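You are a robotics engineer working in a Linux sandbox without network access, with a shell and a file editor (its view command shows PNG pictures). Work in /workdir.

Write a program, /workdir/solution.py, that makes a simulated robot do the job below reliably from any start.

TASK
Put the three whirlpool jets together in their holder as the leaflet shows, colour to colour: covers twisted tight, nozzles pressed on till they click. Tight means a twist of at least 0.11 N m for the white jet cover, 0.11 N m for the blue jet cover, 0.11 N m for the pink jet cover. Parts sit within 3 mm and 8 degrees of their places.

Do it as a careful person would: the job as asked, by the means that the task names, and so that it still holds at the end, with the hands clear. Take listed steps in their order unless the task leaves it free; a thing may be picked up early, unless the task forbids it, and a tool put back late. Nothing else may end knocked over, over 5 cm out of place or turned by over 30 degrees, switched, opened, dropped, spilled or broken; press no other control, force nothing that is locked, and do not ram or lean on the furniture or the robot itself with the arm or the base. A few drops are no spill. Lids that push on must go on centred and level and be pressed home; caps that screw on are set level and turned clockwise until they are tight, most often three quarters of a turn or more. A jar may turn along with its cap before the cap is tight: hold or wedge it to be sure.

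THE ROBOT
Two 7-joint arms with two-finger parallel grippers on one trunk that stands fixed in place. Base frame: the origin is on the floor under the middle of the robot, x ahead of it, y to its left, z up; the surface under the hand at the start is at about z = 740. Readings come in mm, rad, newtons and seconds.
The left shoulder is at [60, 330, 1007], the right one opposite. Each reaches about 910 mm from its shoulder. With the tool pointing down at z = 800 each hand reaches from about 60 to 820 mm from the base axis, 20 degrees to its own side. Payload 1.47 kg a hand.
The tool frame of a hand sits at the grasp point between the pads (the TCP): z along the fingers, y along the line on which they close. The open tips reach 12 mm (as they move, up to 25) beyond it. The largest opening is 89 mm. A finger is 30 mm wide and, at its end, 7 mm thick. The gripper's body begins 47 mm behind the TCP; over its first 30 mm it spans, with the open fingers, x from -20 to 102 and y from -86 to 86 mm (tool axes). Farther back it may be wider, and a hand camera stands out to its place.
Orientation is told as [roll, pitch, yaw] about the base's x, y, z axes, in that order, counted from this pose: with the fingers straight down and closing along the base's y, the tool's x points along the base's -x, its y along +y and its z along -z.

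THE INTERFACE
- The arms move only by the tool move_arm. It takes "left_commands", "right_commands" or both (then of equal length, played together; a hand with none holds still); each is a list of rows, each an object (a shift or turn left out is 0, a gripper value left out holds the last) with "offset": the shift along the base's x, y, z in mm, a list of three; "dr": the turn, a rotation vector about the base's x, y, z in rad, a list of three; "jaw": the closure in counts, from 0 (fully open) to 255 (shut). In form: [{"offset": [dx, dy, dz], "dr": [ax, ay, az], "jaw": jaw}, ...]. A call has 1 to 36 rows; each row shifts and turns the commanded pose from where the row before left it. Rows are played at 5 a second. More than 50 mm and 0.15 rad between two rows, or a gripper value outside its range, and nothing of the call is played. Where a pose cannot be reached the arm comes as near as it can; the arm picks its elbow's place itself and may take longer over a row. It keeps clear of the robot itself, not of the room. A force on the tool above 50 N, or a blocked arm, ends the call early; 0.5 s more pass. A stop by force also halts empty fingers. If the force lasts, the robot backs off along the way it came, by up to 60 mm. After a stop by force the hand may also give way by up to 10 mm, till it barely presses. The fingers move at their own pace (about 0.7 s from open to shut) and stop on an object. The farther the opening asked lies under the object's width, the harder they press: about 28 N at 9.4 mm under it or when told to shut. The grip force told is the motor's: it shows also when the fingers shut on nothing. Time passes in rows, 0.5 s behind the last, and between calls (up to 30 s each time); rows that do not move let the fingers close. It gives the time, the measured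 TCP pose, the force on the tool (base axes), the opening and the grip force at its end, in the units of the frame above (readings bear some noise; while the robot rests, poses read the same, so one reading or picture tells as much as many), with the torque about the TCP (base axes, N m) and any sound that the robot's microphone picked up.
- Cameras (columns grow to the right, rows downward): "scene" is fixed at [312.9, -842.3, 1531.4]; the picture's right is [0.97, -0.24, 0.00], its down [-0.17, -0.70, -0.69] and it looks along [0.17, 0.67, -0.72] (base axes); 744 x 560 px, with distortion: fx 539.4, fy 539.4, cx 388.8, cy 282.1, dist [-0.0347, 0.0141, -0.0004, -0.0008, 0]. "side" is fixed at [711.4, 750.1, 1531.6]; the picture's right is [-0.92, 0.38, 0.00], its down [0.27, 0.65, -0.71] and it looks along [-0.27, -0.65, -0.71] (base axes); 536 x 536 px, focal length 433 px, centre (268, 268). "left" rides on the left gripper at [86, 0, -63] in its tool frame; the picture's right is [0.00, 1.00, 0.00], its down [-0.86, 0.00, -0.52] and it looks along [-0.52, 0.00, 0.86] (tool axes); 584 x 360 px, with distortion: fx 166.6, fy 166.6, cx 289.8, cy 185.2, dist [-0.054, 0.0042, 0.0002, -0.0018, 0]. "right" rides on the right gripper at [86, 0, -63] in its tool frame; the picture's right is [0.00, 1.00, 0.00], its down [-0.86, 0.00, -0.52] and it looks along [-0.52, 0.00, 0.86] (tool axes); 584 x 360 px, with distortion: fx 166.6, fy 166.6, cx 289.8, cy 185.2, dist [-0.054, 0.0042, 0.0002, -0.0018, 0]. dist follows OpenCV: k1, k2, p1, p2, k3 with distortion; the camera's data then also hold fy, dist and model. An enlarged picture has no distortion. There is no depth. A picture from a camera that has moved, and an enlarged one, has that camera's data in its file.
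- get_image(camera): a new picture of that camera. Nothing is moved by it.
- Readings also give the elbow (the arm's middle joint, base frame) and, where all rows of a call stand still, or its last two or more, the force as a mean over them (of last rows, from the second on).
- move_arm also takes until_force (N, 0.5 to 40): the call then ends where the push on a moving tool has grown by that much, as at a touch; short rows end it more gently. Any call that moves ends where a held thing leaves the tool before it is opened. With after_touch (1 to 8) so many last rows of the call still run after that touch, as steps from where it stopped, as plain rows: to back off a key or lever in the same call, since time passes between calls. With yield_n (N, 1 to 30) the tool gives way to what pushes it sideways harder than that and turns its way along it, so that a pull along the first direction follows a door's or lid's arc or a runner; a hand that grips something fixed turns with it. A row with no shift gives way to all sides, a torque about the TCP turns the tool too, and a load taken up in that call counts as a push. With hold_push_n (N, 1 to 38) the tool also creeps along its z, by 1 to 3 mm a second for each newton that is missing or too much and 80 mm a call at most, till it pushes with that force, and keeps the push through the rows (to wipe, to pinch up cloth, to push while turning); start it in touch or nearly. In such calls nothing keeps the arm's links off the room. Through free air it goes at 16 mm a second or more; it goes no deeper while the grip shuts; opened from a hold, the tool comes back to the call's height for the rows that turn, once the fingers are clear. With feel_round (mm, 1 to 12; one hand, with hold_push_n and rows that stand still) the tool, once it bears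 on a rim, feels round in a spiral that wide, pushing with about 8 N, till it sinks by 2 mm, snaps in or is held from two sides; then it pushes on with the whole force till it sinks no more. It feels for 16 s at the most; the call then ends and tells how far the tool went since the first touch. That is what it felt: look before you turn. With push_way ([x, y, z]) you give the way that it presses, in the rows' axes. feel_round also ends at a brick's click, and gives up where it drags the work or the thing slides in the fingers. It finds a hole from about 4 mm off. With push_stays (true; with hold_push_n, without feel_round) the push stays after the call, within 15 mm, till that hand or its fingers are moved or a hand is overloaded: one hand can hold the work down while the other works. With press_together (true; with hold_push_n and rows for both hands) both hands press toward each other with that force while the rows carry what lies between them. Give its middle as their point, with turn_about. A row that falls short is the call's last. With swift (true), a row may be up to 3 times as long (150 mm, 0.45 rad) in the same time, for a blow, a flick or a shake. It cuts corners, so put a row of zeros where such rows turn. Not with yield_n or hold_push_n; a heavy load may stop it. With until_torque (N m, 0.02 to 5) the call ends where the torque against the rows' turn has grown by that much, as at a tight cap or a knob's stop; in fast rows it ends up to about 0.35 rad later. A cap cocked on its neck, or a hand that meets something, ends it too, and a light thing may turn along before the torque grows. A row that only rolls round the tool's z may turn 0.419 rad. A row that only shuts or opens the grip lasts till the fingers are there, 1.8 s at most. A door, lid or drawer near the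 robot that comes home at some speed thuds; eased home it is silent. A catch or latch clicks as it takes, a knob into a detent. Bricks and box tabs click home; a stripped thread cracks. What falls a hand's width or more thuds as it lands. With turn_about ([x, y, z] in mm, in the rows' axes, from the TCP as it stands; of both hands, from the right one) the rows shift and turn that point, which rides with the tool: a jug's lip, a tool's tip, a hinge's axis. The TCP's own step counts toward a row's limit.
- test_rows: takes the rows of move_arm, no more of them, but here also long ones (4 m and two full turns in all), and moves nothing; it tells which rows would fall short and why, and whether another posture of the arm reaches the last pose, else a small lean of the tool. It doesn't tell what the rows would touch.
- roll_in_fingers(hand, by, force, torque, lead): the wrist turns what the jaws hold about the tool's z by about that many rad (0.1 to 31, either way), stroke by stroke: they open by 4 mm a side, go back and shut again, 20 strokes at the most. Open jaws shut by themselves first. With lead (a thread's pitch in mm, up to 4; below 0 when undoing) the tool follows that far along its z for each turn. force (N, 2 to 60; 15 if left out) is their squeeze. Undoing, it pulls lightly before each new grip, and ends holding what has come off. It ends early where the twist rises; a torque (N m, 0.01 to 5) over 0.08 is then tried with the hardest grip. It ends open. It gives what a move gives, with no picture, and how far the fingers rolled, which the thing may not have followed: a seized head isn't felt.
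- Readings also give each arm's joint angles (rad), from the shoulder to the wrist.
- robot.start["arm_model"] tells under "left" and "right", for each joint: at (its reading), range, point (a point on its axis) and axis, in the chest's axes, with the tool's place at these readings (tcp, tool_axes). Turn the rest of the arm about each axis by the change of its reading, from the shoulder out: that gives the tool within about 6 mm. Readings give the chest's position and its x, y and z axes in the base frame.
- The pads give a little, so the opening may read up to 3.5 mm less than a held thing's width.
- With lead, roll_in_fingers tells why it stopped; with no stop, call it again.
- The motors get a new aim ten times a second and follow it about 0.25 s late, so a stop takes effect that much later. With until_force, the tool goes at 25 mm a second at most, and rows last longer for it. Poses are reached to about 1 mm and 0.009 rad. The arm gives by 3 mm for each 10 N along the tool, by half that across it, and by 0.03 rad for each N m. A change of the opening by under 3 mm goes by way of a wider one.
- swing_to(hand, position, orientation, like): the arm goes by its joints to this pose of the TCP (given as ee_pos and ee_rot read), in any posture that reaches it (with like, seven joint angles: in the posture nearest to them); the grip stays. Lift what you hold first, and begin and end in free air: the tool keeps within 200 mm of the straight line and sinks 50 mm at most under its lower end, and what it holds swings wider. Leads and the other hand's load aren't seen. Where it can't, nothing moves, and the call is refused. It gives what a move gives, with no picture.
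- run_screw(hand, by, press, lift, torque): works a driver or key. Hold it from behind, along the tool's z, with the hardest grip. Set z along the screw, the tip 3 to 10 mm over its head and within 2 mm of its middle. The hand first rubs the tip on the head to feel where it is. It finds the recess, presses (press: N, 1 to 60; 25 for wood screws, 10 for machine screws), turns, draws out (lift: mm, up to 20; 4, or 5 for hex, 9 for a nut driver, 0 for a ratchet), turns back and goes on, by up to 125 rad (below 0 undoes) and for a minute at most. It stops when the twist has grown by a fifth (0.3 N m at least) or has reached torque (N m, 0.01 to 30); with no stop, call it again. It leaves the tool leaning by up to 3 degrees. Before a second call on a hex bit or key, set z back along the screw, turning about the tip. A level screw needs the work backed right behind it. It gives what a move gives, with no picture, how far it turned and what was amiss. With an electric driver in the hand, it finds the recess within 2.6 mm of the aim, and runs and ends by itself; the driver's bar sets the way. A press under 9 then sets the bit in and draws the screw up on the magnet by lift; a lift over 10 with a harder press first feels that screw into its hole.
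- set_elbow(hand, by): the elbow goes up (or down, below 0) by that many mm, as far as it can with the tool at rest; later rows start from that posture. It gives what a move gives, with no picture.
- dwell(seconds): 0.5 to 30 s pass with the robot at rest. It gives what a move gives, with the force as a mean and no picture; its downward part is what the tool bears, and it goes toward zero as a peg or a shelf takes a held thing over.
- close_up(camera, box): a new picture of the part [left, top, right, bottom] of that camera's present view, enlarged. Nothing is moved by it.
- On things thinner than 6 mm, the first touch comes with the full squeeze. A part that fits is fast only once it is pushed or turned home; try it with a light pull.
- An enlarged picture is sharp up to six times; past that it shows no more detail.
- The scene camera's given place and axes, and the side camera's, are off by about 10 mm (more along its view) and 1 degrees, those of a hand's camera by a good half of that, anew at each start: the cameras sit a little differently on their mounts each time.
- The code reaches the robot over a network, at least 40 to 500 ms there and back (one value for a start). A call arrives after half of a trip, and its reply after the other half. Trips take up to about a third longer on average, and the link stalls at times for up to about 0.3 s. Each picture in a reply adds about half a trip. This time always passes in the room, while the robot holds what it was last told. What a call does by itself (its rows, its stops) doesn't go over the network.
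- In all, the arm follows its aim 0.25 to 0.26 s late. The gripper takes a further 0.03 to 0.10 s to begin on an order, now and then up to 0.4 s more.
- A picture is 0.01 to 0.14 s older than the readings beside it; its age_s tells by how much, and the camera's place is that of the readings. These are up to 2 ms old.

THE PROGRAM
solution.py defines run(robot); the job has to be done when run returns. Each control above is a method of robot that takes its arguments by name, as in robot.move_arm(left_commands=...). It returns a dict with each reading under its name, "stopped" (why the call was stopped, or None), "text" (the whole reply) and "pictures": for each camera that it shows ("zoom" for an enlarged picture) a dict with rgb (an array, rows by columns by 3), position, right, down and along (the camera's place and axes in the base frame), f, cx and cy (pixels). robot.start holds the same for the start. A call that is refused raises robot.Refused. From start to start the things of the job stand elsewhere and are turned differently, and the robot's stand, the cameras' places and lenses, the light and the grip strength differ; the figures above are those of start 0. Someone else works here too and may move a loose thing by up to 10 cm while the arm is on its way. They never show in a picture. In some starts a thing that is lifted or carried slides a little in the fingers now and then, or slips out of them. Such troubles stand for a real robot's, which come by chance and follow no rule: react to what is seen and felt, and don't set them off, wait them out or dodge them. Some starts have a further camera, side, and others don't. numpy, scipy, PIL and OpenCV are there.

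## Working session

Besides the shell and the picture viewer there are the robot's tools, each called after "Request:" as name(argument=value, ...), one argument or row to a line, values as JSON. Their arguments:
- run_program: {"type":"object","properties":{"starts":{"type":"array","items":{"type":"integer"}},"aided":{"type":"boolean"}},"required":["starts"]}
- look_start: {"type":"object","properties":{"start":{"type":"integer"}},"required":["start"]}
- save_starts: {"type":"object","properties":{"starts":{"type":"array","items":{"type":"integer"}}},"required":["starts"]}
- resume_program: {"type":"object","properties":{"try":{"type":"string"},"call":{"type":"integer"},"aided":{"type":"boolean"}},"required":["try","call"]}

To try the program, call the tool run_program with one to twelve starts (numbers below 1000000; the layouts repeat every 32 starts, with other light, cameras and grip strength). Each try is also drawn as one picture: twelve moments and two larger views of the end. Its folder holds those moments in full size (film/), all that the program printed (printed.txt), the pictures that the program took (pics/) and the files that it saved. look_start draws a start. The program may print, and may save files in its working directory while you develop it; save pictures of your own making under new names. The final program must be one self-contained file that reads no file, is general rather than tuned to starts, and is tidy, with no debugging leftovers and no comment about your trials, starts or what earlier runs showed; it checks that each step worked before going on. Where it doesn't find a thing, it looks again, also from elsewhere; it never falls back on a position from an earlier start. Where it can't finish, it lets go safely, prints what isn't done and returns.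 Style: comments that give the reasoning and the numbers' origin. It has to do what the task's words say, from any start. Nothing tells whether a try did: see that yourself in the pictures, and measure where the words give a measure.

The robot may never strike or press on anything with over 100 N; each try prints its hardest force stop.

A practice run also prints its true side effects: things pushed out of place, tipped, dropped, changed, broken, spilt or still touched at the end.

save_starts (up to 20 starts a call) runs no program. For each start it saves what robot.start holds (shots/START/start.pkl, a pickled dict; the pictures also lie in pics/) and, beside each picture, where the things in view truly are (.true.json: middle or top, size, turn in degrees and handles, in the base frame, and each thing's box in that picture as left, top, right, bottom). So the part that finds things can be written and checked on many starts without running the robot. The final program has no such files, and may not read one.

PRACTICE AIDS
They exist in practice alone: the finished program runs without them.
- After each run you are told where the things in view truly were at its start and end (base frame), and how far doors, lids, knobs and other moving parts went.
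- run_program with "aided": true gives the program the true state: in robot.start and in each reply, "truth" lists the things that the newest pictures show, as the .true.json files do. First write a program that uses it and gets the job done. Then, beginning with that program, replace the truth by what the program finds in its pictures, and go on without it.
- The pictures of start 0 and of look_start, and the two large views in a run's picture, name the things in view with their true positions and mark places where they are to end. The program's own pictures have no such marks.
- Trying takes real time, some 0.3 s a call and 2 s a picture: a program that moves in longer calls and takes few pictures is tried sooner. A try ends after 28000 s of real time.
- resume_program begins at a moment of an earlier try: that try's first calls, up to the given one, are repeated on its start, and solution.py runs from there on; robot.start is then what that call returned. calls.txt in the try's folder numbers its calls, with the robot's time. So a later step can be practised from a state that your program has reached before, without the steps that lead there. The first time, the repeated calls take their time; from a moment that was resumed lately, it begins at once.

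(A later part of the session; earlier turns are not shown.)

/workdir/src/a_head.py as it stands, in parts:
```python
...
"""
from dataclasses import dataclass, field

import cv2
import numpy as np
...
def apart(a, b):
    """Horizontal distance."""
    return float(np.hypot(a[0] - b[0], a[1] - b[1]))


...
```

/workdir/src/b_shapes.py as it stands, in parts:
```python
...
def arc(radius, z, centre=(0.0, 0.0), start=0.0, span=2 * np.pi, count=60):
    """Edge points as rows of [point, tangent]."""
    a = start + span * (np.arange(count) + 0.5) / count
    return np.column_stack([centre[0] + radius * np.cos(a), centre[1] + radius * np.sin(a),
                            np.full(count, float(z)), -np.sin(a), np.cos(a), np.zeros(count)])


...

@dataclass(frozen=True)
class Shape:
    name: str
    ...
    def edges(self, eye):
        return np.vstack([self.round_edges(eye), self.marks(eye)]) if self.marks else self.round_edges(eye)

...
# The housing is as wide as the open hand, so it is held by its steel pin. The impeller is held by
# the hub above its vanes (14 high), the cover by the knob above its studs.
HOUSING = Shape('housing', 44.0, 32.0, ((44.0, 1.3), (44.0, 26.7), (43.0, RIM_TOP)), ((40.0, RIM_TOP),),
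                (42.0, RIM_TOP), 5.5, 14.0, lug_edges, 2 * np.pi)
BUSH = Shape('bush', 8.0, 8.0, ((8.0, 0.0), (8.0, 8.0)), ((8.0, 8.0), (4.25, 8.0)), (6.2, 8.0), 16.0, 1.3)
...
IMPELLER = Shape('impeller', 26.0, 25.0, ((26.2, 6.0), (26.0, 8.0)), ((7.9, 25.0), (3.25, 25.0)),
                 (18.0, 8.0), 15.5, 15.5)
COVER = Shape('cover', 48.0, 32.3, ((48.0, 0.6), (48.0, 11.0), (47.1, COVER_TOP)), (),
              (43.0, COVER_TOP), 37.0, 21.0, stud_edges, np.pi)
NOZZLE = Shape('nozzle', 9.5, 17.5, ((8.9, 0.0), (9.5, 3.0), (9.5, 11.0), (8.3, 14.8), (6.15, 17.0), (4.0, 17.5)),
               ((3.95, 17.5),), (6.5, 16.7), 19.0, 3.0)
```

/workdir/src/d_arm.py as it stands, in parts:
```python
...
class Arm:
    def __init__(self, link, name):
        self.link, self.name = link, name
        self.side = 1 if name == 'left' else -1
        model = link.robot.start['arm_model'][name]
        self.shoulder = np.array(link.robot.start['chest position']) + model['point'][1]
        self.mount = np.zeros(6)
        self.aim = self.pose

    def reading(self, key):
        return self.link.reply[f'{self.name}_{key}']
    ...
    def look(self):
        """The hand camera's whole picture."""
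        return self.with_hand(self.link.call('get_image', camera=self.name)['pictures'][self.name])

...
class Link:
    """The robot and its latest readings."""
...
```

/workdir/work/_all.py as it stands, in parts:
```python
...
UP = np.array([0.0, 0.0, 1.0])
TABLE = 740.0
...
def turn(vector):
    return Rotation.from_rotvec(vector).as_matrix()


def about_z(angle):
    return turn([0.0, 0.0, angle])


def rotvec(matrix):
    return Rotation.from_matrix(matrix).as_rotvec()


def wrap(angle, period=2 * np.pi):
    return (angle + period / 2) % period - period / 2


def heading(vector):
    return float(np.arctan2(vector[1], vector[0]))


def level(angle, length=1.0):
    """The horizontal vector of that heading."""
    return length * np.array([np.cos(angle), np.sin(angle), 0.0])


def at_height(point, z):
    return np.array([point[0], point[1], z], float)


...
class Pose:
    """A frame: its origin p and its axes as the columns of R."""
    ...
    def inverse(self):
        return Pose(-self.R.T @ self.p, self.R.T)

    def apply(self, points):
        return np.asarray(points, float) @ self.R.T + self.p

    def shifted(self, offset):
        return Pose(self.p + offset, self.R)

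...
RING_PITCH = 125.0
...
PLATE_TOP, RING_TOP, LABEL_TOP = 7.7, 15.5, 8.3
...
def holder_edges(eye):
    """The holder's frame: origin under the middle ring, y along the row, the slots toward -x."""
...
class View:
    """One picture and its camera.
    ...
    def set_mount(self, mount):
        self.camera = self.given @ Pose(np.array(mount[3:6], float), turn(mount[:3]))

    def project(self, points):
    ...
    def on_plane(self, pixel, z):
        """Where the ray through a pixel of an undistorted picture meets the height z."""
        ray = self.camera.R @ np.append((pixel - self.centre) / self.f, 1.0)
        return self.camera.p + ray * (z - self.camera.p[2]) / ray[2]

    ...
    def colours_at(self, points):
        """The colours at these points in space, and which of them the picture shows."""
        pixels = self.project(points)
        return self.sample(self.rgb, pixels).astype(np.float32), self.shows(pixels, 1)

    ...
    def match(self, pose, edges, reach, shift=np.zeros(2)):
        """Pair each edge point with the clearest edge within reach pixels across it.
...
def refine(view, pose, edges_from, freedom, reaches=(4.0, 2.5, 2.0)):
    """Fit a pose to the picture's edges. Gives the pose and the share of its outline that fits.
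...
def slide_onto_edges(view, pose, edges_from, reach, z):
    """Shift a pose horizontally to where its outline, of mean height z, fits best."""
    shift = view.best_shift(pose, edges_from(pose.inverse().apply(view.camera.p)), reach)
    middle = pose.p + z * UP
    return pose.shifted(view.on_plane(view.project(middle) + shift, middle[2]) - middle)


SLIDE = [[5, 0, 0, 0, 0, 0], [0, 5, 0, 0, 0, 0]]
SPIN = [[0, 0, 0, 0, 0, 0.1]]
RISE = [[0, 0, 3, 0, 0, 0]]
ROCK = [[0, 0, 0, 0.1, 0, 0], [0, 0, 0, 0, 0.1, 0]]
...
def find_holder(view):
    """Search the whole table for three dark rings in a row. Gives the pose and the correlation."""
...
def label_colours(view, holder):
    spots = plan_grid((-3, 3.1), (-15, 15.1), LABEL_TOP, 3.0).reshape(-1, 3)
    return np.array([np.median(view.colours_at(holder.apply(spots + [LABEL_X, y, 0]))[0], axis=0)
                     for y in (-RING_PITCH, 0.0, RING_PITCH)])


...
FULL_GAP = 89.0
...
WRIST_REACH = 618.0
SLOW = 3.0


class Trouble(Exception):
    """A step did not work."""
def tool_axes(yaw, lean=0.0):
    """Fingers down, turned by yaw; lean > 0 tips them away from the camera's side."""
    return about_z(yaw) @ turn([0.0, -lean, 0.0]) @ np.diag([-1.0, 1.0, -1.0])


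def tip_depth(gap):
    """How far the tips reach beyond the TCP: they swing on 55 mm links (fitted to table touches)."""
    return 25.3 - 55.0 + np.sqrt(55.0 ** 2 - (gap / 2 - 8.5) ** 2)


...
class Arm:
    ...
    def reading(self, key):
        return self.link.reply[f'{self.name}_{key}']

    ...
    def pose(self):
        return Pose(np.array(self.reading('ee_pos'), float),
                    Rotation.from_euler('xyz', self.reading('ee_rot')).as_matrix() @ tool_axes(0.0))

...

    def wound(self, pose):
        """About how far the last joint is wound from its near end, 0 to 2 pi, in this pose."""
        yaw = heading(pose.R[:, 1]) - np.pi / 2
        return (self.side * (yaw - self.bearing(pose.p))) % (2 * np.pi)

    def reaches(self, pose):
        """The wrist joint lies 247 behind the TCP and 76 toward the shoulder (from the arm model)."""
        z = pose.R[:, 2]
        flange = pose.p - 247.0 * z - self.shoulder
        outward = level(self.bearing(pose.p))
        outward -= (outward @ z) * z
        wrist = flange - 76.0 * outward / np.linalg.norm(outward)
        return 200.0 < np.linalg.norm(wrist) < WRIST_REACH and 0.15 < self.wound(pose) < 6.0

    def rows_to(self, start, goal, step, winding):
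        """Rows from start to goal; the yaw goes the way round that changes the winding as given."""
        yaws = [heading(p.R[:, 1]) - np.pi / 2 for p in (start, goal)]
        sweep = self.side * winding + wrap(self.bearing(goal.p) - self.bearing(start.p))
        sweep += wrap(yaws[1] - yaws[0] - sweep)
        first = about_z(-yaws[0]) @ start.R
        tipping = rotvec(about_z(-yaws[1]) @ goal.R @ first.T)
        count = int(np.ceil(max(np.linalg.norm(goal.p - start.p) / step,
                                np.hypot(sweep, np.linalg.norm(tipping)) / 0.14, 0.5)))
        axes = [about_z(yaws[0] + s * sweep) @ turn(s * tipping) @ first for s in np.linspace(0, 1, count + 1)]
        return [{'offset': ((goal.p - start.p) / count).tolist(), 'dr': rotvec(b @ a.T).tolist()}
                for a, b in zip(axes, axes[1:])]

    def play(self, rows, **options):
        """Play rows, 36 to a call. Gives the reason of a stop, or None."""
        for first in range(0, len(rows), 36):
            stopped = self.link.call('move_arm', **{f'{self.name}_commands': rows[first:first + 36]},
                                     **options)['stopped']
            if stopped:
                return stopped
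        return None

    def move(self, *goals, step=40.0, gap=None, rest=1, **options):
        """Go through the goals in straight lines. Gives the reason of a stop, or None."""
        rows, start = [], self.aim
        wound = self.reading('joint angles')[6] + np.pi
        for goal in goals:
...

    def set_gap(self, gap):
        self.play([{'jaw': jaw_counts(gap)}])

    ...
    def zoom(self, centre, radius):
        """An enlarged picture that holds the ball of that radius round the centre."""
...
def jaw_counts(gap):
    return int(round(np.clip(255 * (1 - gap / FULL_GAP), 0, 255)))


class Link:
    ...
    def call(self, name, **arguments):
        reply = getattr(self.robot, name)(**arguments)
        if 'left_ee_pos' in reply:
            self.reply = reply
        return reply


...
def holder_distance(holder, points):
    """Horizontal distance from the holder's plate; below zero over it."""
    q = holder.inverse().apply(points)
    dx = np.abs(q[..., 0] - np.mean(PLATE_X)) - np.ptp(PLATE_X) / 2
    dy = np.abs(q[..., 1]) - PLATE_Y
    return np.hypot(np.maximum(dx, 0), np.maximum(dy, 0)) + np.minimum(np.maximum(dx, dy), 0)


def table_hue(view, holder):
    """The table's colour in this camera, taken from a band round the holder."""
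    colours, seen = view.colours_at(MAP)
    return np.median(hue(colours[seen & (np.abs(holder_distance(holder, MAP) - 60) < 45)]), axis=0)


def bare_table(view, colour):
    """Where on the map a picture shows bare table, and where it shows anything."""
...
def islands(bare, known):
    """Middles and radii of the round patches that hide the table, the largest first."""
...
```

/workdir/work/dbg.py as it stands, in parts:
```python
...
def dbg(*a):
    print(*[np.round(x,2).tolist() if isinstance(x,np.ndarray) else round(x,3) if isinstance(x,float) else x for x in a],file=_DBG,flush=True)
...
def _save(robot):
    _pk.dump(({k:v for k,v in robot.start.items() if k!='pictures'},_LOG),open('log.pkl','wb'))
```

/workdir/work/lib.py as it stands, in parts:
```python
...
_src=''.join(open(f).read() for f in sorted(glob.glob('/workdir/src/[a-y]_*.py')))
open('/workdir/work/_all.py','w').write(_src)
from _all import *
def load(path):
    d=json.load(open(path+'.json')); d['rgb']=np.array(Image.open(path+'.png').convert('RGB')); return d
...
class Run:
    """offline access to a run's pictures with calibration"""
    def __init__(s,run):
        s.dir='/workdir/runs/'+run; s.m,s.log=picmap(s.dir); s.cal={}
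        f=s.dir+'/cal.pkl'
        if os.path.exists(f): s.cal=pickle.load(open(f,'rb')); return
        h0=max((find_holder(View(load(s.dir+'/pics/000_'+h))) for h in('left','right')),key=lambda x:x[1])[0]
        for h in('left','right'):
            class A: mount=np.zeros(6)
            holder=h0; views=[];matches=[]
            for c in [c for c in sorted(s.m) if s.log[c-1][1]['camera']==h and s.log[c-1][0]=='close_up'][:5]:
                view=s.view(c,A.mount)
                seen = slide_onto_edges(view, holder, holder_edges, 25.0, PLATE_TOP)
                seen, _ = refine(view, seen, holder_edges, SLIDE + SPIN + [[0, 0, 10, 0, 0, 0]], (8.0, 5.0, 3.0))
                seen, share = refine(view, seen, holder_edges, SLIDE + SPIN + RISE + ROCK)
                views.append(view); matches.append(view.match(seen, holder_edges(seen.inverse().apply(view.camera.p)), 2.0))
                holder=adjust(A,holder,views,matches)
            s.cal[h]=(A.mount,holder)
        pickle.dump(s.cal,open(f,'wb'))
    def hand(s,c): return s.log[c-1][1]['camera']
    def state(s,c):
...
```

```bash
cd /workdir && python3 - <<'E'
import re
s=open('src/d_arm.py').read()
a=s.index('def tip_depth'); 
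s=s[:a]+'''def yaw_and_tipping(axes):
    """A tool's axes as a yaw and the level rotation vector that then tips it from the vertical."""
    across = np.cross(-UP, axes[:, 2])
    size = np.linalg.norm(across)
    tipping = across * np.arctan2(size, -axes[2, 2]) / max(size, 1e-9)
    return heading(turn(-tipping) @ axes[:, 1]) - np.pi / 2, tipping


'''+s[a:]
a=s.index('    def wound(self'); b=s.index('    def set_gap')
s=s[:a]+'''    def wound(self, pose):
        """About how far the last joint is wound from its near end, 0 to 2 pi, in this pose."""
        return (self.side * (yaw_and_tipping(pose.R)[0] - self.bearing(pose.p))) % (2 * np.pi)

    @property
    def winding(self):
        return self.reading('joint angles')[6] + np.pi

    def stretch(self, pose):
        """From the shoulder to the wrist, which lies 247 behind the TCP and 76 toward the shoulder."""
        z = pose.R[:, 2]
        outward = level(self.bearing(pose.p))
        outward -= (outward @ z) * z
        return float(np.linalg.norm(pose.p - 247.0 * z - 76.0 * outward / np.linalg.norm(outward) - self.shoulder))

    def reaches(self, pose):
        return (200.0 < self.stretch(pose) < WRIST_REACH and 0.15 < self.wound(pose) < 6.0
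                and self.side * pose.p[1] > -OTHER_SIDE)

    def path(self, start, goal, winding, step):
        """Poses along a straight line; the yaw goes the way round that the last joint allows."""
        (yaw, tipping), (end_yaw, end_tipping) = yaw_and_tipping(start.R), yaw_and_tipping(goal.R)
        sweep = self.side * (self.wound(goal) - winding) + wrap(self.bearing(goal.p) - self.bearing(start.p))
        sweep += wrap(end_yaw - yaw - sweep)
        count = int(np.ceil(max(np.linalg.norm(goal.p - start.p) / step,
                                (abs(sweep) + np.linalg.norm(end_tipping - tipping)) / ROW_TURN, 0.5)))
        return [Pose(start.p + s * (goal.p - start.p),
                     turn(tipping + s * (end_tipping - tipping)) @ tool_axes(yaw + s * sweep))
                for s in np.linspace(0, 1, count + 1)]

    def play(self, rows, **options):
        """Play rows, 36 to a call. Gives the reason of a stop, or None."""
        for first in range(0, len(rows), 36):
            stopped = self.link.call('move_arm', **{f'{self.name}_commands': rows[first:first + 36]},
                                     **options)['stopped']
            if stopped:
                return stopped
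        return None

    def move(self, *goals, step=FAST, gap=None, **options):
        """Go through the goals in straight lines; step is one row's length, or a list of one a goal.

        Gives the reason of a stop, or None.
        """
        poses, winding = [self.aim], self.winding
        for goal, length in zip(goals, np.broadcast_to(step, len(goals))):
            poses += self.path(poses[-1], goal, winding, length)[1:]
            winding = self.wound(goal)
        rows = [{'offset': (b.p - a.p).tolist(), 'dr': rotvec(b.R @ a.R.T).tolist()} for a, b in zip(poses, poses[1:])]
        rows.append({'offset': [0.0, 0.0, 0.0]})
        if gap is not None:
            rows[0]['jaw'] = jaw_counts(gap)
        stopped = self.play(rows, **options)
        # Rows count from the commanded pose, which isn't told, so it is reckoned along. The readings
        # can't stand in for it: a fast move lands up to 4 mm off, and slow rows take that back.
        self.aim = goals[-1] if not stopped and self.is_at(goals[-1]) else self.pose
        return stopped

    def go(self, *goals, **options):
        """A move through free air, which has to arrive."""
        stopped = self.move(*goals, **options)
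        if not stopped and not self.is_at(goals[-1]):
            stopped = self.move(goals[-1], step=10.0)
        if stopped or not self.is_at(goals[-1]):
            raise Trouble(f'the {self.name} hand did not get through: {stopped or "it fell short"}')

    def is_at(self, goal):
        return np.linalg.norm(self.pose.p - goal.p) < 8 and np.linalg.norm(rotvec(self.pose.R @ goal.R.T)) < 0.05

    def settle(self, within=0.6):
        """Bring the fingertips to where they are aimed. Each landing scatters, so only most of a miss is corrected."""
        for _ in range(3):
            miss = self.aim.apply([0, 0, 25.0]) - self.pose.apply([0, 0, 25.0])
            twist = rotvec(self.aim.R @ self.pose.R.T)
            if np.linalg.norm(miss * [1, 1, 0.6]) < within and np.linalg.norm(twist) < 0.015:
                return
            shift = miss - np.cross(twist, 25.0 * self.aim.R[:, 2])
            self.play(2 * [{'offset': (0.4 * shift).tolist(), 'dr': (0.4 * twist).tolist()}] + [{'offset': [0, 0, 0]}])

    def lower(self, z, force, step=1.5):
        """Straight down to that height of the TCP, or to a touch. Tells whether it touched."""
        goal = Pose(at_height(self.aim.p, z), self.aim.R)
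        stopped = self.move(goal, step=step, until_force=force)
        if stopped:
            self.aim = Pose(at_height(goal.p, self.pose.p[2]), goal.R)
        return bool(stopped)

'''+s[b:]
s=s.replace("SLOW = 3.0\n","# How far a hand may go past the middle without meeting the other arm at rest.\nOTHER_SIDE = 200.0\n# Lengths of a row, played at 5 a second, and its turn, which has to stay under 0.15.\nFAST, CARRY, SLOW = 40.0, 25.0, 2.5\nROW_TURN = 0.14\n")
s=s.replace('''        reply = getattr(self.robot, name)(**arguments)
''','''        try:
            reply = getattr(self.robot, name)(**arguments)
        except self.robot.Refused as refusal:
            raise Trouble(f'{name} was refused: {refusal}') from refusal
''')
open('src/d_arm.py','w').write(s)
E
cat > src/e_calib.py <<'E'
# ----------------------------------------------------------------------------------------------
# The hand cameras sit several mm and half a degree off their given places, which is more than
# the parts' play. The holder, seen from several sides, tells by how much.
# ----------------------------------------------------------------------------------------------

def holder_in_view(view, holder):
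    """Fit the holder to one picture, from several guesses at its distance. Gives pose and share."""
    fits = []
    for nearer in (0.0, 7.0, -7.0, 14.0, -14.0):
        seen = slide_onto_edges(view, holder.shifted(-nearer * view.camera.R[:, 2]), holder_edges, 25.0, PLATE_TOP)
        seen, _ = refine(view, seen, holder_edges, SLIDE + SPIN + [[0, 0, 10, 0, 0, 0]], (8.0, 5.0, 3.0))
        fits.append(refine(view, seen, holder_edges, SLIDE + SPIN + RISE + ROCK))
        if fits[-1][1] > 0.8:
            break
    return max(fits, key=lambda fit: fit[1])


def holder_matches(view, holder):
    return view.match(holder, holder_edges(holder.inverse().apply(view.camera.p)), 2.0)


def adjust(mount, holder, views, matches):
    """Find the mount and the holder's pose that fit all views at once."""
    def placed(x):
        return Pose(x[6:9], about_z(x[9]))

    def misfit(x):
        errors = []
        for view, pairs in zip(views, matches):
            view.set_mount(x[:6])
            errors.append(view.misfit(placed(x), pairs))
        errors = np.concatenate(errors)
        # Errors beyond half a pixel count less. What the task says of the mount, and of the table's
        # height, keeps the fits sane while there are few views.
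        return np.concatenate([errors / (1 + (2 * errors) ** 2) ** 0.25, x[:3] / 0.01, x[3:6] / 5.0, [x[8] - TABLE]])

    x = least_squares(misfit, np.concatenate([mount, holder.p, [holder.yaw]]), x_scale='jac', max_nfev=40).x
    misfit(x)
    return x[:6], placed(x)


def calibration_views(arm, holder, offset):
    """Pictures of the two rings on the arm's own side.

    Turning the hand tells the camera's sideways error, leaning it the error in height, and a change
    of distance its error in direction. Rows: winding, lean, height, set-back.
    """
    target = holder.apply([-20.0, 0.0, 0.0]) + [0.0, arm.side * (RING_PITCH / 2 + offset), 0.0]
    bearing = arm.bearing(target)
    for wound, lean, height, back in ((0.45, 0.0, 220, 0), (0.45, 0.0, 110, 10), (1.7, 0.0, 110, 10),
                                      (3.1, 0.0, 110, 10), (3.1, -0.5, 120, 40)):
        arm.go(Pose(target - level(bearing, back) + (height + offset) * UP,
                    tool_axes(bearing + arm.side * wound, lean)), gap=FULL_GAP)
        yield arm.zoom(target, 95.0)


def calibrate(holder, pictures):
    """Gives the camera's mount and the holder's pose, or raises Trouble if the pictures disagree."""
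    mount, views, matches = np.zeros(6), [], []
    for view in pictures:
        view.set_mount(mount)
        seen, share = holder_in_view(view, holder)
        if share > 0.5:
            views.append(view)
            matches.append(holder_matches(view, seen))
            mount, holder = adjust(mount, holder, views, matches)
    if len(views) >= 4:
        matches = [holder_matches(view, holder) for view in views]
        mount, holder = adjust(mount, holder, views, matches)
        shares = [np.sum(np.abs(view.misfit(holder, pairs)) < 1.0) / pairs[3] for view, pairs in zip(views, matches)]
        dbg('CAL', np.array(shares), mount[:3] * 1000, mount[3:], holder.p, holder.yaw)  #DBG
        if min(shares) > 0.45 and np.abs(mount[:3]).max() < 0.05 and np.abs(mount[3:]).max() < 20:
            return mount, holder
    raise Trouble('the pictures of the holder do not agree')


E
cat > work/build.sh <<'E'
#!/bin/bash
# build.sh [main.py] : dev build; no argument: final build
cd /workdir
if [ -n "$1" ]; then cat src/[a-y]_*.py work/dbg.py "work/$1" > solution.py; else cat src/[a-y]_*.py | grep -v '#DBG' > solution.py; fi
python3 -c "import ast;ast.parse(open('solution.py').read())" && wc -l solution.py
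E
python3 - <<'E'
s=open('/workdir/work/lib.py').read()
s=s.replace("open('/workdir/work/_all.py','w').write(_src)","open('/workdir/work/_all.py','w').write(_src+'''\nVERBOSE=[True]\ndef dbg(*a):\n    if VERBOSE[0]: print(*[np.round(x,2).tolist() if isinstance(x,np.ndarray) else round(x,3) if isinstance(x,float) else x for x in a])\n''')")
a=s.index("        for h in('left','right'):\n            class A"); b=s.index("        pickle.dump(s.cal")
s=s[:a]+"""        for h in('left','right'):
            try: s.cal[h]=calibrate(h0,[s.view(c,np.zeros(6)) for c in s.zooms(h)[:5]])
            except Trouble as t: print(h,t)
"""+s[b:]
s=s.replace("    def hand(s,c)","    def zooms(s,h): return [c for c in sorted(s.m) if s.log[c-1][1]['camera']==h and s.log[c-1][0]=='close_up']\n    def hand(s,c)")
open('/workdir/work/lib.py','w').write(s)
E
cat > work/t11.py <<'E'
import sys; sys.path.insert(0,'/workdir/work')
from lib import *
rng=np.random.default_rng(0)
for st in (0,4,6,10,13,15):
    R=Run('006_start%d'%st)
    h0=max((find_holder(View(load(R.dir+'/pics/000_'+h))) for h in('left','right')),key=lambda x:x[1])[0]
    for h in('left','right'):
        for k in range(2):
            g=Pose(h0.p+k*np.append(rng.normal(0,6,2),0),about_z(h0.yaw+k*rng.normal(0,.03)))
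            print(st,h[0],end=' '); t=time.time()
            try: calibrate(g,[R.view(c,np.zeros(6)) for c in R.zooms(h)[:5]])
            except Trouble as e: print(e)
print(time.time()-t)
E
rm runs/006_*/cal.pkl; python3 work/t11.py; grep -n "islands" -B6 -A3 work/t7.py | head -30
```

```text
CAL [0.98, 0.99, 1.0, 0.97, 0.97] [3.35, 0.17, -0.36] [-0.78, -1.94, -8.85] [551.31, -49.96, 740.2] 0.008
CAL [0.98, 0.97, 1.0, 0.96, 0.99] [-22.52, 0.32, -7.74] [-0.4, -5.31, 0.56] [548.92, -49.61, 738.95] 0.005
0 l CAL [0.98, 0.99, 1.0, 0.97, 0.97] [3.35, 0.17, -0.36] [-0.78, -1.94, -8.85] [551.31, -49.96, 740.2] 0.008
0 l CAL [0.98, 0.99, 1.0, 0.97, 0.97] [3.35, 0.16, -0.36] [-0.78, -1.94, -8.85] [551.31, -49.96, 740.2] 0.008
0 r CAL [0.98, 0.97, 1.0, 0.96, 0.99] [-22.52, 0.32, -7.74] [-0.4, -5.31, 0.56] [548.92, -49.61, 738.95] 0.005
0 r CAL [0.98, 0.97, 1.0, 0.96, 0.99] [-22.52, 0.33, -7.75] [-0.4, -5.31, 0.57] [548.92, -49.61, 738.94] 0.005
CAL [0.99, 0.98, 1.0, 0.96, 0.97] [-4.95, -1.53, 0.92] [-0.2, -1.84, -4.56] [549.77, -0.46, 740.24] 0.003
CAL [0.98, 0.98, 0.98, 0.96, 0.97] [-5.49, -12.45, -11.0] [-1.33, 5.73, 3.73] [550.71, -0.04, 739.12] -0.002
4 l CAL [0.99, 0.98, 1.0, 0.96, 0.97] [-4.95, -1.53, 0.92] [-0.2, -1.84, -4.56] [549.77, -0.46, 740.24] 0.003
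4 l CAL [0.99, 0.98, 1.0, 0.96, 0.97] [-4.95, -1.53, 0.92] [-0.2, -1.84, -4.56] [549.77, -0.46, 740.24] 0.003
4 r CAL [0.98, 0.98, 0.98, 0.96, 0.97] [-5.49, -12.45, -11.0] [-1.33, 5.73, 3.73] [550.71, -0.04, 739.12] -0.002
4 r CAL [0.98, 0.98, 0.98, 0.96, 0.97] [-5.48, -12.45, -11.0] [-1.33, 5.73, 3.73] [550.71, -0.04, 739.12] -0.002
CAL [0.97, 0.92, 0.98, 0.96, 0.96] [-2.57, -2.1, -3.42] [4.38, -3.98, -4.43] [550.44, 50.17, 739.91] 0.003
CAL [0.96, 0.9, 0.98, 0.92, 0.97] [3.0, 1.38, 13.05] [-1.17, 0.44, 12.0] [550.41, 49.12, 739.36] -0.001
6 l CAL [0.97, 0.92, 0.98, 0.96, 0.96] [-2.57, -2.1, -3.42] [4.38, -3.98, -4.43] [550.44, 50.17, 739.91] 0.003
6 l CAL [0.97, 0.92, 0.98, 0.96, 0.96] [-2.57, -2.1, -3.42] [4.38, -3.98, -4.43] [550.44, 50.17, 739.91] 0.003
6 r CAL [0.96, 0.9, 0.98, 0.92, 0.97] [3.0, 1.38, 13.05] [-1.17, 0.44, 12.0] [550.41, 49.12, 739.36] -0.001
6 r CAL [0.96, 0.9, 0.98, 0.92, 0.97] [2.99, 1.38, 13.05] [-1.17, 0.44, 12.0] [550.41, 49.12, 739.36] -0.001
CAL [0.97, 0.99, 1.0, 0.97, 0.99] [-3.25, -1.08, -1.06] [-2.64, 2.01, 6.06] [549.1, -100.16, 740.55] -0.004
CAL [0.99, 0.95, 0.98, 0.94, 0.98] [0.78, 10.45, -4.19] [5.3, -3.61, -3.92] [550.46, -99.95, 739.1] 0.002
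10 l CAL [0.97, 0.99, 1.0, 0.97, 0.99] [-3.25, -1.08, -1.06] [-2.64, 2.01, 6.06] [549.1, -100.16, 740.55] -0.004
10 l CAL [0.53, 0.98, 0.99, 0.98, 0.98] [-3.96, -2.22, -6.38] [-2.36, 1.84, 6.17] [549.4, -100.04, 740.43] 0.001
10 r CAL [0.99, 0.95, 0.98, 0.94, 0.98] [0.78, 10.45, -4.19] [5.3, -3.61, -3.92] [550.46, -99.95, 739.1] 0.002
10 r CAL [0.95, 0.98, 0.95, 0.98] [0.91, 10.63, -3.8] [5.26, -3.57, -3.91] [550.47, -99.97, 739.1] 0.002
CAL [0.99, 0.97, 1.0, 0.97, 0.97] [-4.97, -7.07, -2.21] [2.39, -3.15, -7.9] [600.1, -51.16, 739.98] -0.004
CAL [0.99, 0.96, 1.0, 0.93, 0.96] [3.55, 5.02, 2.28] [-2.28, -1.42, -0.38] [599.79, -49.62, 739.06] 0.004
13 l CAL [0.99, 0.97, 1.0, 0.97, 0.97] [-4.97, -7.07, -2.21] [2.39, -3.15, -7.9] [600.1, -51.16, 739.98] -0.004
13 l CAL [0.99, 0.97, 1.0, 0.97, 0.97] [-4.97, -7.07, -2.21] [2.39, -3.15, -7.9] [600.1, -51.16, 739.98] -0.004
13 r CAL [0.99, 0.96, 1.0, 0.93, 0.96] [3.55, 5.02, 2.28] [-2.28, -1.42, -0.38] [599.79, -49.62, 739.06] 0.004
13 r CAL [0.99, 0.96, 1.0, 0.93, 0.96] [3.55, 5.02, 2.28] [-2.28, -1.42, -0.38] [599.79, -49.62, 739.06] 0.004
CAL [0.96, 0.94, 0.99, 0.97, 0.95] [-4.09, -0.12, -6.94] [5.31, 2.53, 10.79] [550.81, 100.3, 740.21] 0.002
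CAL [0.99, 1.0, 1.0, 0.95, 0.96] [-0.61, 3.56, -2.36] [-8.8, 4.21, 3.28] [550.12, 99.22, 739.08] -0.006
15 l CAL [0.96, 0.94, 0.99, 0.97, 0.95] [-4.09, -0.12, -6.94] [5.31, 2.53, 10.79] [550.81, 100.3, 740.21] 0.002
15 l CAL [0.96, 0.94, 0.99, 0.97, 0.95] [-4.09, -0.12, -6.94] [5.31, 2.53, 10.79] [550.81, 100.3, 740.21] 0.002
15 r CAL [0.99, 1.0, 1.0, 0.95, 0.96] [-0.61, 3.56, -2.36] [-8.8, 4.21, 3.28] [550.12, 99.22, 739.08] -0.006
15 r CAL [0.99, 1.0, 1.0, 0.95, 0.96] [-0.61, 3.56, -2.36] [-8.8, 4.21, 3.28] [550.12, 99.22, 739.08] -0.006
1.2334730625152588
4-for st in map(int,sys.argv[1:]):
5-    R=Run('006_start%d'%st); T=truth(st)
6-    total=np.zeros(MAP.shape[:2]); col={}; allf=[]; hit={}; out=[]
7-    for c in R.wides():
8-        h=R.hand(c); H=R.cal[h][1]; v=R.view(c)
9-        if h not in col: col[h]=table_hue(v,H)
10:        bare,seen=bare_table(v,col[h]); known=seen&(holder_distance(H,MAP)>4); f=islands(bare,known)
11-        total+=bare
12-        for p,rad in f:
13-            d=[apart(p,x['centre']) for x in T]; k=int(np.argmin(d))
```

```bash
cd /workdir && python3 - <<'E'
s=open('src/e_calib.py').read()
s=s.replace('''from several guesses at its distance. Gives pose and share."""
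    fits = []
    for nearer in (0.0, 7.0, -7.0, 14.0, -14.0):
        seen = slide_onto_edges(view, holder.shifted(-nearer * view.camera.R[:, 2]), holder_edges, 25.0, PLATE_TOP)
''','''from several guesses at its distance and yaw. Gives pose and share."""
    fits = []
    for yaw, nearer in product((0.0, 0.04, -0.04), (0.0, 9.0, -9.0)):
        guess = Pose(holder.p - nearer * view.camera.R[:, 2], about_z(yaw) @ holder.R)
        seen = slide_onto_edges(view, guess, holder_edges, 25.0, PLATE_TOP)
''').replace('if share > 0.5:','if share > 0.7:').replace('min(shares) > 0.45','min(shares) > 0.65').replace('if fits[-1][1] > 0.8','if fits[-1][1] > 0.85')
open('src/e_calib.py','w').write(s)
s=open('src/a_head.py').read()
s=s.replace("from dataclasses import dataclass, field\n","from dataclasses import dataclass, field\nfrom itertools import product\n")
open('src/a_head.py','w').write(s)
s=open('src/b_shapes.py').read()
s=s.replace("COVER_TOP), 37.0, 21.0,","COVER_TOP), 37.0, 17.0,").replace("the cover by the knob above its studs.","the cover by its knob.")
s=s.replace("@dataclass(frozen=True)\nclass Shape","@dataclass(frozen=True, eq=False)\nclass Shape")
s=s.rstrip('\n')+'''
# The leaflet's order, and how many of each a jet takes.
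SHAPES = (HOUSING, BUSH, IMPELLER, COVER, NOZZLE)


@dataclass(eq=False)
class Part:
    shape: Shape
    pose: Pose
    ring: int = None    # the ring whose label has its colour; None where any ring will do

    @property
    def middle(self):
        return self.pose.apply([0.0, 0.0, self.shape.height / 2])


'''
open('src/b_shapes.py','w').write(s)
E
cat > src/g_parts.py <<'E'
def find_yaw(view, shape, pose):
    """Turn a part's pose about its axis till its lug or studs lie on edges. Gives pose and support."""
    best = (0.0, pose)
    for angle in np.arange(0.0, shape.period, 0.025):
        trial = Pose(pose.p, pose.R @ about_z(angle))
        marks = shape.marks(trial.inverse().apply(view.camera.p))
        if len(marks) >= 12:
            best = max(best, (view.support(trial, marks), trial), key=lambda pair: pair[0])
    return best[1], best[0]


def locate(view, shape, guess, reach):
    """Fit an upright part of known height within reach of a guess. Gives the pose and the share that fits."""
    pose = slide_onto_edges(view, guess, shape.round_edges, reach, shape.height / 2)
    pose, share = refine(view, pose, shape.round_edges, SLIDE)
    if shape.marks and share > 0.5:
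        turned, support = find_yaw(view, shape, pose)
        dbg('   yaw', shape.name, support)  #DBG
        if support > 0.45:
            pose, _ = refine(view, turned, shape.edges, SLIDE + SPIN)
        else:
            # Marks that don't show lie on the far side.
            pose = Pose(pose.p, about_z(heading(pose.p - view.camera.p)))
    return pose, share


def skin_hue(view, shape, pose):
    colours, seen = view.colours_at(pose.apply(arc(*shape.skin)[:, :3]))
    return np.median(hue(colours[seen] if seen.any() else colours), axis=0)


def identify(view, middle, radius, table, labels):
    """Which part, if any, is the patch of that middle and radius on the map?"""
    fits = []
    for shape in SHAPES:
        # A patch is wider than its part by what the part hides, or narrower where it is cut off.
        if 0.55 * radius < shape.radius < 1.7 * radius + 2:
            guess = Pose(at_height(view.on_plane(view.project(middle), table + shape.profile[-1][1] / 2), table))
            pose, share = locate(view, shape, guess, 0.4 * shape.radius + 6)
            fits.append((share, shape, pose))
    dbg('  ident', middle[:2], radius, [(f[1].name, round(f[0], 2)) for f in fits])  #DBG
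    share, shape, pose = max(fits, key=lambda fit: fit[0], default=(0.0, None, None))
    if share < 0.65:
        return None
    if shape in (BUSH, IMPELLER):
        return Part(shape, pose)
    return Part(shape, pose, int(np.argmin(np.linalg.norm(labels - skin_hue(view, shape, pose), axis=1))))


def cell(points):
    """Map indices of points."""
    index = np.round((np.asarray(points)[..., :2] - MAP[0, 0, :2]) / CELL).astype(int)
    return tuple(np.clip(index[..., k], 0, MAP.shape[k] - 1) for k in (0, 1))


class Table:
    """What is known of the table: where it is bare and which parts lie on it."""

    def __init__(self):
        self.bare = np.zeros(MAP.shape[:2], bool)
        self.parts = []

    def scan(self, arm):
        """Take stock of what the arm's camera sees from where it is."""
        view = arm.look()
        if arm.table_hue is None:
            arm.table_hue, arm.label_hues = table_hue(view, arm.holder), hue(label_colours(view, arm.holder))
        bare, seen = bare_table(view, arm.table_hue)
        self.bare |= bare
        self.parts = [part for part in self.parts if not bare[cell(part.pose.p)]]
        for middle, radius in islands(bare, seen & (holder_distance(arm.holder, MAP) > 4)):
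            eye = view.camera.p
            steep = apart(middle, eye) < 1.4 * (eye[2] - TABLE)
            if steep and not any(apart(middle, part.pose.p) < part.shape.radius + 14 for part in self.parts):
                part = identify(arm.zoom(middle + 5 * UP, 1.4 * radius + 14), middle, radius,
                                arm.holder.p[2], arm.label_hues)
                if part:
                    dbg('FOUND', part.shape.name, part.ring, part.pose.p, np.degrees(part.pose.yaw))  #DBG
                    self.parts = [other for other in self.parts if apart(other.pose.p, part.pose.p) > 12] + [part]


E
python3 - <<'E'
s=open('/workdir/src/d_arm.py').read()
s=s.replace("        self.mount = np.zeros(6)\n","        self.mount = np.zeros(6)\n        # Each arm errs by about 1 mm and each camera has its own cast, so each keeps its own measures.\n        self.holder = self.table_hue = self.label_hues = None\n")
open('/workdir/src/d_arm.py','w').write(s)
E
cat > work/m4.py <<'E'
def run(robot):
  try:
    link=Link(robot); L,R=link.arms; table=Table()
    holder,sc=max((find_holder(View(robot.start['pictures'][a.name])) for a in link.arms),key=lambda x:x[1])
    park=lambda a: Pose(np.array([340,a.side*430,960.]),tool_axes(a.side*0.8))
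    for a,b in ((L,R),(R,L)):
        b.go(park(b))
        a.mount,a.holder=calibrate(holder,calibration_views(a,holder,0)); holder=a.holder
        for x,y,z,lean in ((-90,140,210,0),(-90,420,210,0),(170,420,200,0.25),(150,140,200,0.25)):
            p=holder.p+[x,a.side*y,z]
            g=Pose(p,tool_axes(a.bearing(p)+a.side*0.3,lean))
            while not a.reaches(g): g=g.shifted(level(a.bearing(p),-10))
            a.go(g); table.scan(a)
    print([sum(p.shape is s for p in table.parts) for s in SHAPES],link.reply['clock'])
    _pk.dump((table.bare,[(p.shape.name,p.pose.p,p.pose.R,p.ring) for p in table.parts]),open('table.pkl','wb'))
  finally: _save(robot)
E
bash work/build.sh m4.py
```

```text
915 solution.py
```

Request:
run_program(
  starts=[1,2,3,5,9,12],
)

```text
start 1: the program ran to its end; ended at 87 s after 64 calls; force stops 0; side effects: none; picture: runs/011_start1/film.png
truly, at the start (base frame, mm): white jet housing middle [533.0, 327.0, 756.0], turned 167.0 degrees; ceramic bush middle [829.0, 104.0, 744.0], turned -94.0 degrees; impeller middle [450.0, -118.0, 752.0], turned 26.0 degrees; blue jet housing middle [729.0, 85.0, 756.0], turned -132.0 degrees; ceramic bush middle [749.0, -216.0, 744.0], turned 64.0 degrees; impeller middle [487.0, -22.0, 752.0], turned -146.0 degrees; pink jet housing middle [665.0, 301.0, 756.0], turned -70.0 degrees; ceramic bush middle [730.0, 200.0, 744.0], turned -169.0 degrees; impeller middle [797.0, 236.0, 752.0], turned 3.0 degrees; white jet cover middle [753.0, -471.0, 756.0], turned -179.0 degrees; white nozzle middle [662.0, -303.0, 749.0], turned 98.0 degrees; white nozzle middle [618.0, -352.0, 749.0], turned 40.0 degrees; blue jet cover middle [444.0, -529.0, 756.0], turned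 43.0 degrees; blue nozzle middle [736.0, -39.0, 749.0], turned 175.0 degrees; blue nozzle middle [695.0, -53.0, 749.0], turned 151.0 degrees; pink jet cover middle [436.0, -346.0, 756.0], turned 54.0 degrees
truly, at the end (base frame, mm): white jet housing middle [533.0, 327.0, 756.0], turned 167.0 degrees; ceramic bush middle [829.0, 104.0, 744.0], turned -94.0 degrees; impeller middle [450.0, -118.0, 752.0], turned 26.0 degrees; blue jet housing middle [729.0, 85.0, 756.0], turned -132.0 degrees; ceramic bush middle [749.0, -216.0, 744.0], turned 64.0 degrees; impeller middle [487.0, -22.0, 752.0], turned -146.0 degrees; pink jet housing middle [665.0, 301.0, 756.0], turned -70.0 degrees; ceramic bush middle [730.0, 200.0, 744.0], turned -169.0 degrees; impeller middle [797.0, 236.0, 752.0], turned 3.0 degrees; white jet cover middle [753.0, -471.0, 756.0], turned -179.0 degrees; white nozzle middle [662.0, -303.0, 749.0], turned 98.0 degrees; white nozzle middle [618.0, -352.0, 749.0], turned 40.0 degrees; blue jet cover middle [444.0, -529.0, 756.0], turned 43.0 degrees; blue nozzle middle [736.0, -39.0, 749.0], turned 175.0 degrees; blue nozzle middle [695.0, -53.0, 749.0], turned 151.0 degrees; pink jet cover middle [436.0, -346.0, 756.0], turned 54.0 degrees
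[3, 3, 3, 3, 6] 86.1

start 2: the program ran to its end; ended at 82 s after 63 calls; force stops 0; side effects: none; picture: runs/011_start2/film.png
truly, at the start (base frame, mm): white jet housing middle [693.0, 377.0, 756.0], turned 51.0 degrees; ceramic bush middle [478.0, -15.0, 744.0], turned 96.0 degrees; impeller middle [862.0, 238.0, 752.0], turned -12.0 degrees; blue jet housing middle [470.0, 241.0, 756.0], turned -135.0 degrees; ceramic bush middle [567.0, 213.0, 744.0], turned -142.0 degrees; impeller middle [792.0, -152.0, 752.0], turned -14.0 degrees; pink jet housing middle [711.0, 190.0, 756.0], turned 179.0 degrees; ceramic bush middle [720.0, -97.0, 744.0], turned -78.0 degrees; impeller middle [732.0, -6.0, 752.0], turned 126.0 degrees; white jet cover middle [775.0, -394.0, 756.0], turned -44.0 degrees; white nozzle middle [763.0, -90.0, 749.0], turned 129.0 degrees; white nozzle middle [725.0, -176.0, 749.0], turned -24.0 degrees; blue jet cover middle [505.0, -533.0, 756.0], turned 27.0 degrees; blue nozzle middle [682.0, -168.0, 749.0], turned 25.0 degrees; blue nozzle middle [772.0, -278.0, 749.0], turned 53.0 degrees; pink jet cover middle [432.0, -204.0, 756.0], turned -103.0 degrees
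truly, at the end (base frame, mm): white jet housing middle [693.0, 377.0, 756.0], turned 51.0 degrees; ceramic bush middle [478.0, -15.0, 744.0], turned 96.0 degrees; impeller middle [862.0, 238.0, 752.0], turned -12.0 degrees; blue jet housing middle [470.0, 241.0, 756.0], turned -135.0 degrees; ceramic bush middle [567.0, 213.0, 744.0], turned -142.0 degrees; impeller middle [792.0, -152.0, 752.0], turned -14.0 degrees; pink jet housing middle [711.0, 190.0, 756.0], turned 179.0 degrees; ceramic bush middle [720.0, -97.0, 744.0], turned -78.0 degrees; impeller middle [732.0, -6.0, 752.0], turned 126.0 degrees; white jet cover middle [775.0, -394.0, 756.0], turned -44.0 degrees; white nozzle middle [763.0, -90.0, 749.0], turned 129.0 degrees; white nozzle middle [725.0, -176.0, 749.0], turned -24.0 degrees; blue jet cover middle [505.0, -533.0, 756.0], turned 27.0 degrees; blue nozzle middle [682.0, -168.0, 749.0], turned 25.0 degrees; blue nozzle middle [772.0, -278.0, 749.0], turned 53.0 degrees; pink jet cover middle [432.0, -204.0, 756.0], turned -103.0 degrees
[3, 3, 3, 3, 6] 81.8

start 3: the program crashed; ended at 26 s after 19 calls; force stops 0; side effects: none; picture: runs/011_start3/film.png
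truly, at the start (base frame, mm): white jet housing middle [335.0, 388.0, 756.0], turned -174.0 degrees; ceramic bush middle [618.0, 282.0, 744.0], turned -27.0 degrees; impeller middle [431.0, 262.0, 752.0], turned 14.0 degrees; blue jet housing middle [394.0, 75.0, 756.0], turned 130.0 degrees; ceramic bush middle [403.0, -67.0, 744.0], turned -79.0 degrees; impeller middle [682.0, 9.0, 752.0], turned 82.0 degrees; pink jet housing middle [629.0, 431.0, 756.0], turned -128.0 degrees; ceramic bush middle [761.0, -127.0, 744.0], turned 10.0 degrees; impeller middle [755.0, 203.0, 752.0], turned -113.0 degrees; white jet cover middle [727.0, -409.0, 756.0], turned 1.0 degrees; white nozzle middle [646.0, -244.0, 749.0], turned -115.0 degrees; white nozzle middle [711.0, 127.0, 749.0], turned 165.0 degrees; blue jet cover middle [429.0, -487.0, 756.0], turned 120.0 degrees; blue nozzle middle [757.0, -296.0, 749.0], turned 13.0 degrees; blue nozzle middle [737.0, -75.0, 749.0], turned 22.0 degrees; pink jet cover middle [327.0, -164.0, 756.0], turned -130.0 degrees
truly, at the end (base frame, mm): white jet housing middle [335.0, 388.0, 756.0], turned -174.0 degrees; ceramic bush middle [618.0, 282.0, 744.0], turned -27.0 degrees; impeller middle [431.0, 262.0, 752.0], turned 14.0 degrees; blue jet housing middle [394.0, 75.0, 756.0], turned 130.0 degrees; ceramic bush middle [403.0, -67.0, 744.0], turned -79.0 degrees; impeller middle [682.0, 9.0, 752.0], turned 82.0 degrees; pink jet housing middle [629.0, 431.0, 756.0], turned -128.0 degrees; ceramic bush middle [761.0, -127.0, 744.0], turned 10.0 degrees; impeller middle [755.0, 203.0, 752.0], turned -113.0 degrees; white jet cover middle [727.0, -409.0, 756.0], turned 1.0 degrees; white nozzle middle [646.0, -244.0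, 749.0], turned -115.0 degrees; white nozzle middle [711.0, 127.0, 749.0], turned 165.0 degrees; blue jet cover middle [429.0, -487.0, 756.0], turned 120.0 degrees; blue nozzle middle [757.0, -296.0, 749.0], turned 13.0 degrees; blue nozzle middle [737.0, -75.0, 749.0], turned 22.0 degrees; pink jet cover middle [327.0, -164.0, 756.0], turned -130.0 degrees
Traceback (most recent call last):
  File "solution.py", line 912, in run
    a.go(g); table.scan(a)
             ~~~~~~~~~~^^^
  File "solution.py", line 872, in scan
    part = identify(arm.zoom(middle + 5 * UP, 1.4 * radius + 14), middle, radius,
                    ~~~~~~~~^^^^^^^^^^^^^^^^^^^^^^^^^^^^^^^^^^^^
  File "solution.py", line 626, in zoom
    raise Trouble('the place is out of the picture')
<run_path>.Trouble: the place is out of the picture

start 5: the program ran to its end; ended at 66 s after 60 calls; force stops 0; side effects: none; picture: runs/011_start5/film.png
truly, at the start (base frame, mm): white jet housing middle [492.0, 470.0, 756.0], turned 77.0 degrees; ceramic bush middle [602.0, -199.0, 744.0], turned 165.0 degrees; impeller middle [652.0, 312.0, 752.0], turned -156.0 degrees; blue jet housing middle [516.0, 304.0, 756.0], turned 45.0 degrees; ceramic bush middle [718.0, 400.0, 744.0], turned 179.0 degrees; impeller middle [767.0, -11.0, 752.0], turned -55.0 degrees; pink jet housing middle [807.0, 448.0, 756.0], turned -92.0 degrees; ceramic bush middle [771.0, 72.0, 744.0], turned -87.0 degrees; impeller middle [751.0, 267.0, 752.0], turned -154.0 degrees; white jet cover middle [785.0, -334.0, 756.0], turned -63.0 degrees; white nozzle middle [623.0, -355.0, 749.0], turned -148.0 degrees; white nozzle middle [783.0, -84.0, 749.0], turned 75.0 degrees; blue jet cover middle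 [537.0, -375.0, 756.0], turned -99.0 degrees; blue nozzle middle [749.0, -144.0, 749.0], turned 84.0 degrees; blue nozzle middle [389.0, -19.0, 749.0], turned -127.0 degrees; pink jet cover middle [388.0, -114.0, 756.0], turned -167.0 degrees
truly, at the end (base frame, mm): white jet housing middle [492.0, 470.0, 756.0], turned 77.0 degrees; ceramic bush middle [602.0, -199.0, 744.0], turned 165.0 degrees; impeller middle [652.0, 312.0, 752.0], turned -156.0 degrees; blue jet housing middle [516.0, 304.0, 756.0], turned 45.0 degrees; ceramic bush middle [718.0, 400.0, 744.0], turned 179.0 degrees; impeller middle [767.0, -11.0, 752.0], turned -55.0 degrees; pink jet housing middle [807.0, 448.0, 756.0], turned -92.0 degrees; ceramic bush middle [771.0, 72.0, 744.0], turned -87.0 degrees; impeller middle [751.0, 267.0, 752.0], turned -154.0 degrees; white jet cover middle [785.0, -334.0, 756.0], turned -63.0 degrees; white nozzle middle [623.0, -355.0, 749.0], turned -148.0 degrees; white nozzle middle [783.0, -84.0, 749.0], turned 75.0 degrees; blue jet cover middle [537.0, -375.0, 756.0], turned -99.0 degrees; blue nozzle middle [749.0, -144.0, 749.0], turned 84.0 degrees; blue nozzle middle [389.0, -19.0, 749.0], turned -127.0 degrees; pink jet cover middle [388.0, -114.0, 756.0], turned -167.0 degrees
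[3, 3, 3, 3, 6] 66.2

start 9: the program ran to its end; ended at 74 s after 60 calls; force stops 0; side effects: none; picture: runs/011_start9/film.png
truly, at the start (base frame, mm): white jet housing middle [547.0, 497.0, 756.0], turned 45.0 degrees; ceramic bush middle [648.0, -105.0, 744.0], turned 41.0 degrees; impeller middle [673.0, 274.0, 752.0], turned -177.0 degrees; blue jet housing middle [550.0, 302.0, 756.0], turned 173.0 degrees; ceramic bush middle [653.0, -197.0, 744.0], turned -148.0 degrees; impeller middle [374.0, -18.0, 752.0], turned -98.0 degrees; pink jet housing middle [682.0, 411.0, 756.0], turned 180.0 degrees; ceramic bush middle [789.0, 317.0, 744.0], turned -7.0 degrees; impeller middle [840.0, 255.0, 752.0], turned -34.0 degrees; white jet cover middle [654.0, -298.0, 756.0], turned -132.0 degrees; white nozzle middle [849.0, -334.0, 749.0], turned 50.0 degrees; white nozzle middle [740.0, -154.0, 749.0], turned -57.0 degrees; blue jet cover middle [588.0, -469.0, 756.0], turned 51.0 degrees; blue nozzle middle [716.0, 77.0, 749.0], turned 137.0 degrees; blue nozzle middle [645.0, 17.0, 749.0], turned 118.0 degrees; pink jet cover middle [462.0, -307.0, 756.0], turned 43.0 degrees
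truly, at the end (base frame, mm): white jet housing middle [547.0, 497.0, 756.0], turned 45.0 degrees; ceramic bush middle [648.0, -105.0, 744.0], turned 41.0 degrees; impeller middle [673.0, 274.0, 752.0], turned -177.0 degrees; blue jet housing middle [550.0, 302.0, 756.0], turned 173.0 degrees; ceramic bush middle [653.0, -197.0, 744.0], turned -148.0 degrees; impeller middle [374.0, -18.0, 752.0], turned -98.0 degrees; pink jet housing middle [682.0, 411.0, 756.0], turned 180.0 degrees; ceramic bush middle [789.0, 317.0, 744.0], turned -7.0 degrees; impeller middle [840.0, 255.0, 752.0], turned -34.0 degrees; white jet cover middle [654.0, -298.0, 756.0], turned -132.0 degrees; white nozzle middle [849.0, -334.0, 749.0], turned 50.0 degrees; white nozzle middle [740.0, -154.0, 749.0], turned -57.0 degrees; blue jet cover middle [588.0, -469.0, 756.0], turned 51.0 degrees; blue nozzle middle [716.0, 77.0, 749.0], turned 137.0 degrees; blue nozzle middle [645.0, 17.0, 749.0], turned 118.0 degrees; pink jet cover middle [462.0, -307.0, 756.0], turned 43.0 degrees
[3, 3, 3, 3, 6] 73.6

start 12: the program ran to its end; ended at 65 s after 56 calls; force stops 0; side effects: none; picture: runs/011_start12/film.png
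truly, at the start (base frame, mm): white jet housing middle [357.0, 324.0, 756.0], turned 25.0 degrees; ceramic bush middle [382.0, 109.0, 744.0], turned -107.0 degrees; impeller middle [713.0, -57.0, 752.0], turned -51.0 degrees; blue jet housing middle [529.0, 309.0, 756.0], turned 76.0 degrees; ceramic bush middle [509.0, -249.0, 744.0], turned 149.0 degrees; impeller middle [685.0, 81.0, 752.0], turned -172.0 degrees; pink jet housing middle [693.0, 410.0, 756.0], turned 142.0 degrees; ceramic bush middle [677.0, 198.0, 744.0], turned -2.0 degrees; impeller middle [751.0, 272.0, 752.0], turned 52.0 degrees; white jet cover middle [623.0, -288.0, 756.0], turned -85.0 degrees; white nozzle middle [689.0, 22.0, 749.0], turned 130.0 degrees; white nozzle middle [771.0, 195.0, 749.0], turned -162.0 degrees; blue jet cover middle [559.0, -424.0, 756.0], turned 92.0 degrees; blue nozzle middle [819.0, -209.0, 749.0], turned -163.0 degrees; blue nozzle middle [711.0, -202.0, 749.0], turned -63.0 degrees; pink jet cover middle [389.0, -215.0, 756.0], turned -50.0 degrees
truly, at the end (base frame, mm): white jet housing middle [357.0, 324.0, 756.0], turned 25.0 degrees; ceramic bush middle [382.0, 109.0, 744.0], turned -107.0 degrees; impeller middle [713.0, -57.0, 752.0], turned -51.0 degrees; blue jet housing middle [529.0, 309.0, 756.0], turned 76.0 degrees; ceramic bush middle [509.0, -249.0, 744.0], turned 149.0 degrees; impeller middle [685.0, 81.0, 752.0], turned -172.0 degrees; pink jet housing middle [693.0, 410.0, 756.0], turned 142.0 degrees; ceramic bush middle [677.0, 198.0, 744.0], turned -2.0 degrees; impeller middle [751.0, 272.0, 752.0], turned 52.0 degrees; white jet cover middle [623.0, -288.0, 756.0], turned -85.0 degrees; white nozzle middle [689.0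, 22.0, 749.0], turned 130.0 degrees; white nozzle middle [771.0, 195.0, 749.0], turned -162.0 degrees; blue jet cover middle [559.0, -424.0, 756.0], turned 92.0 degrees; blue nozzle middle [819.0, -209.0, 749.0], turned -163.0 degrees; blue nozzle middle [711.0, -202.0, 749.0], turned -63.0 degrees; pink jet cover middle [389.0, -215.0, 756.0], turned -50.0 degrees
[3, 3, 3, 3, 6] 65.0
```

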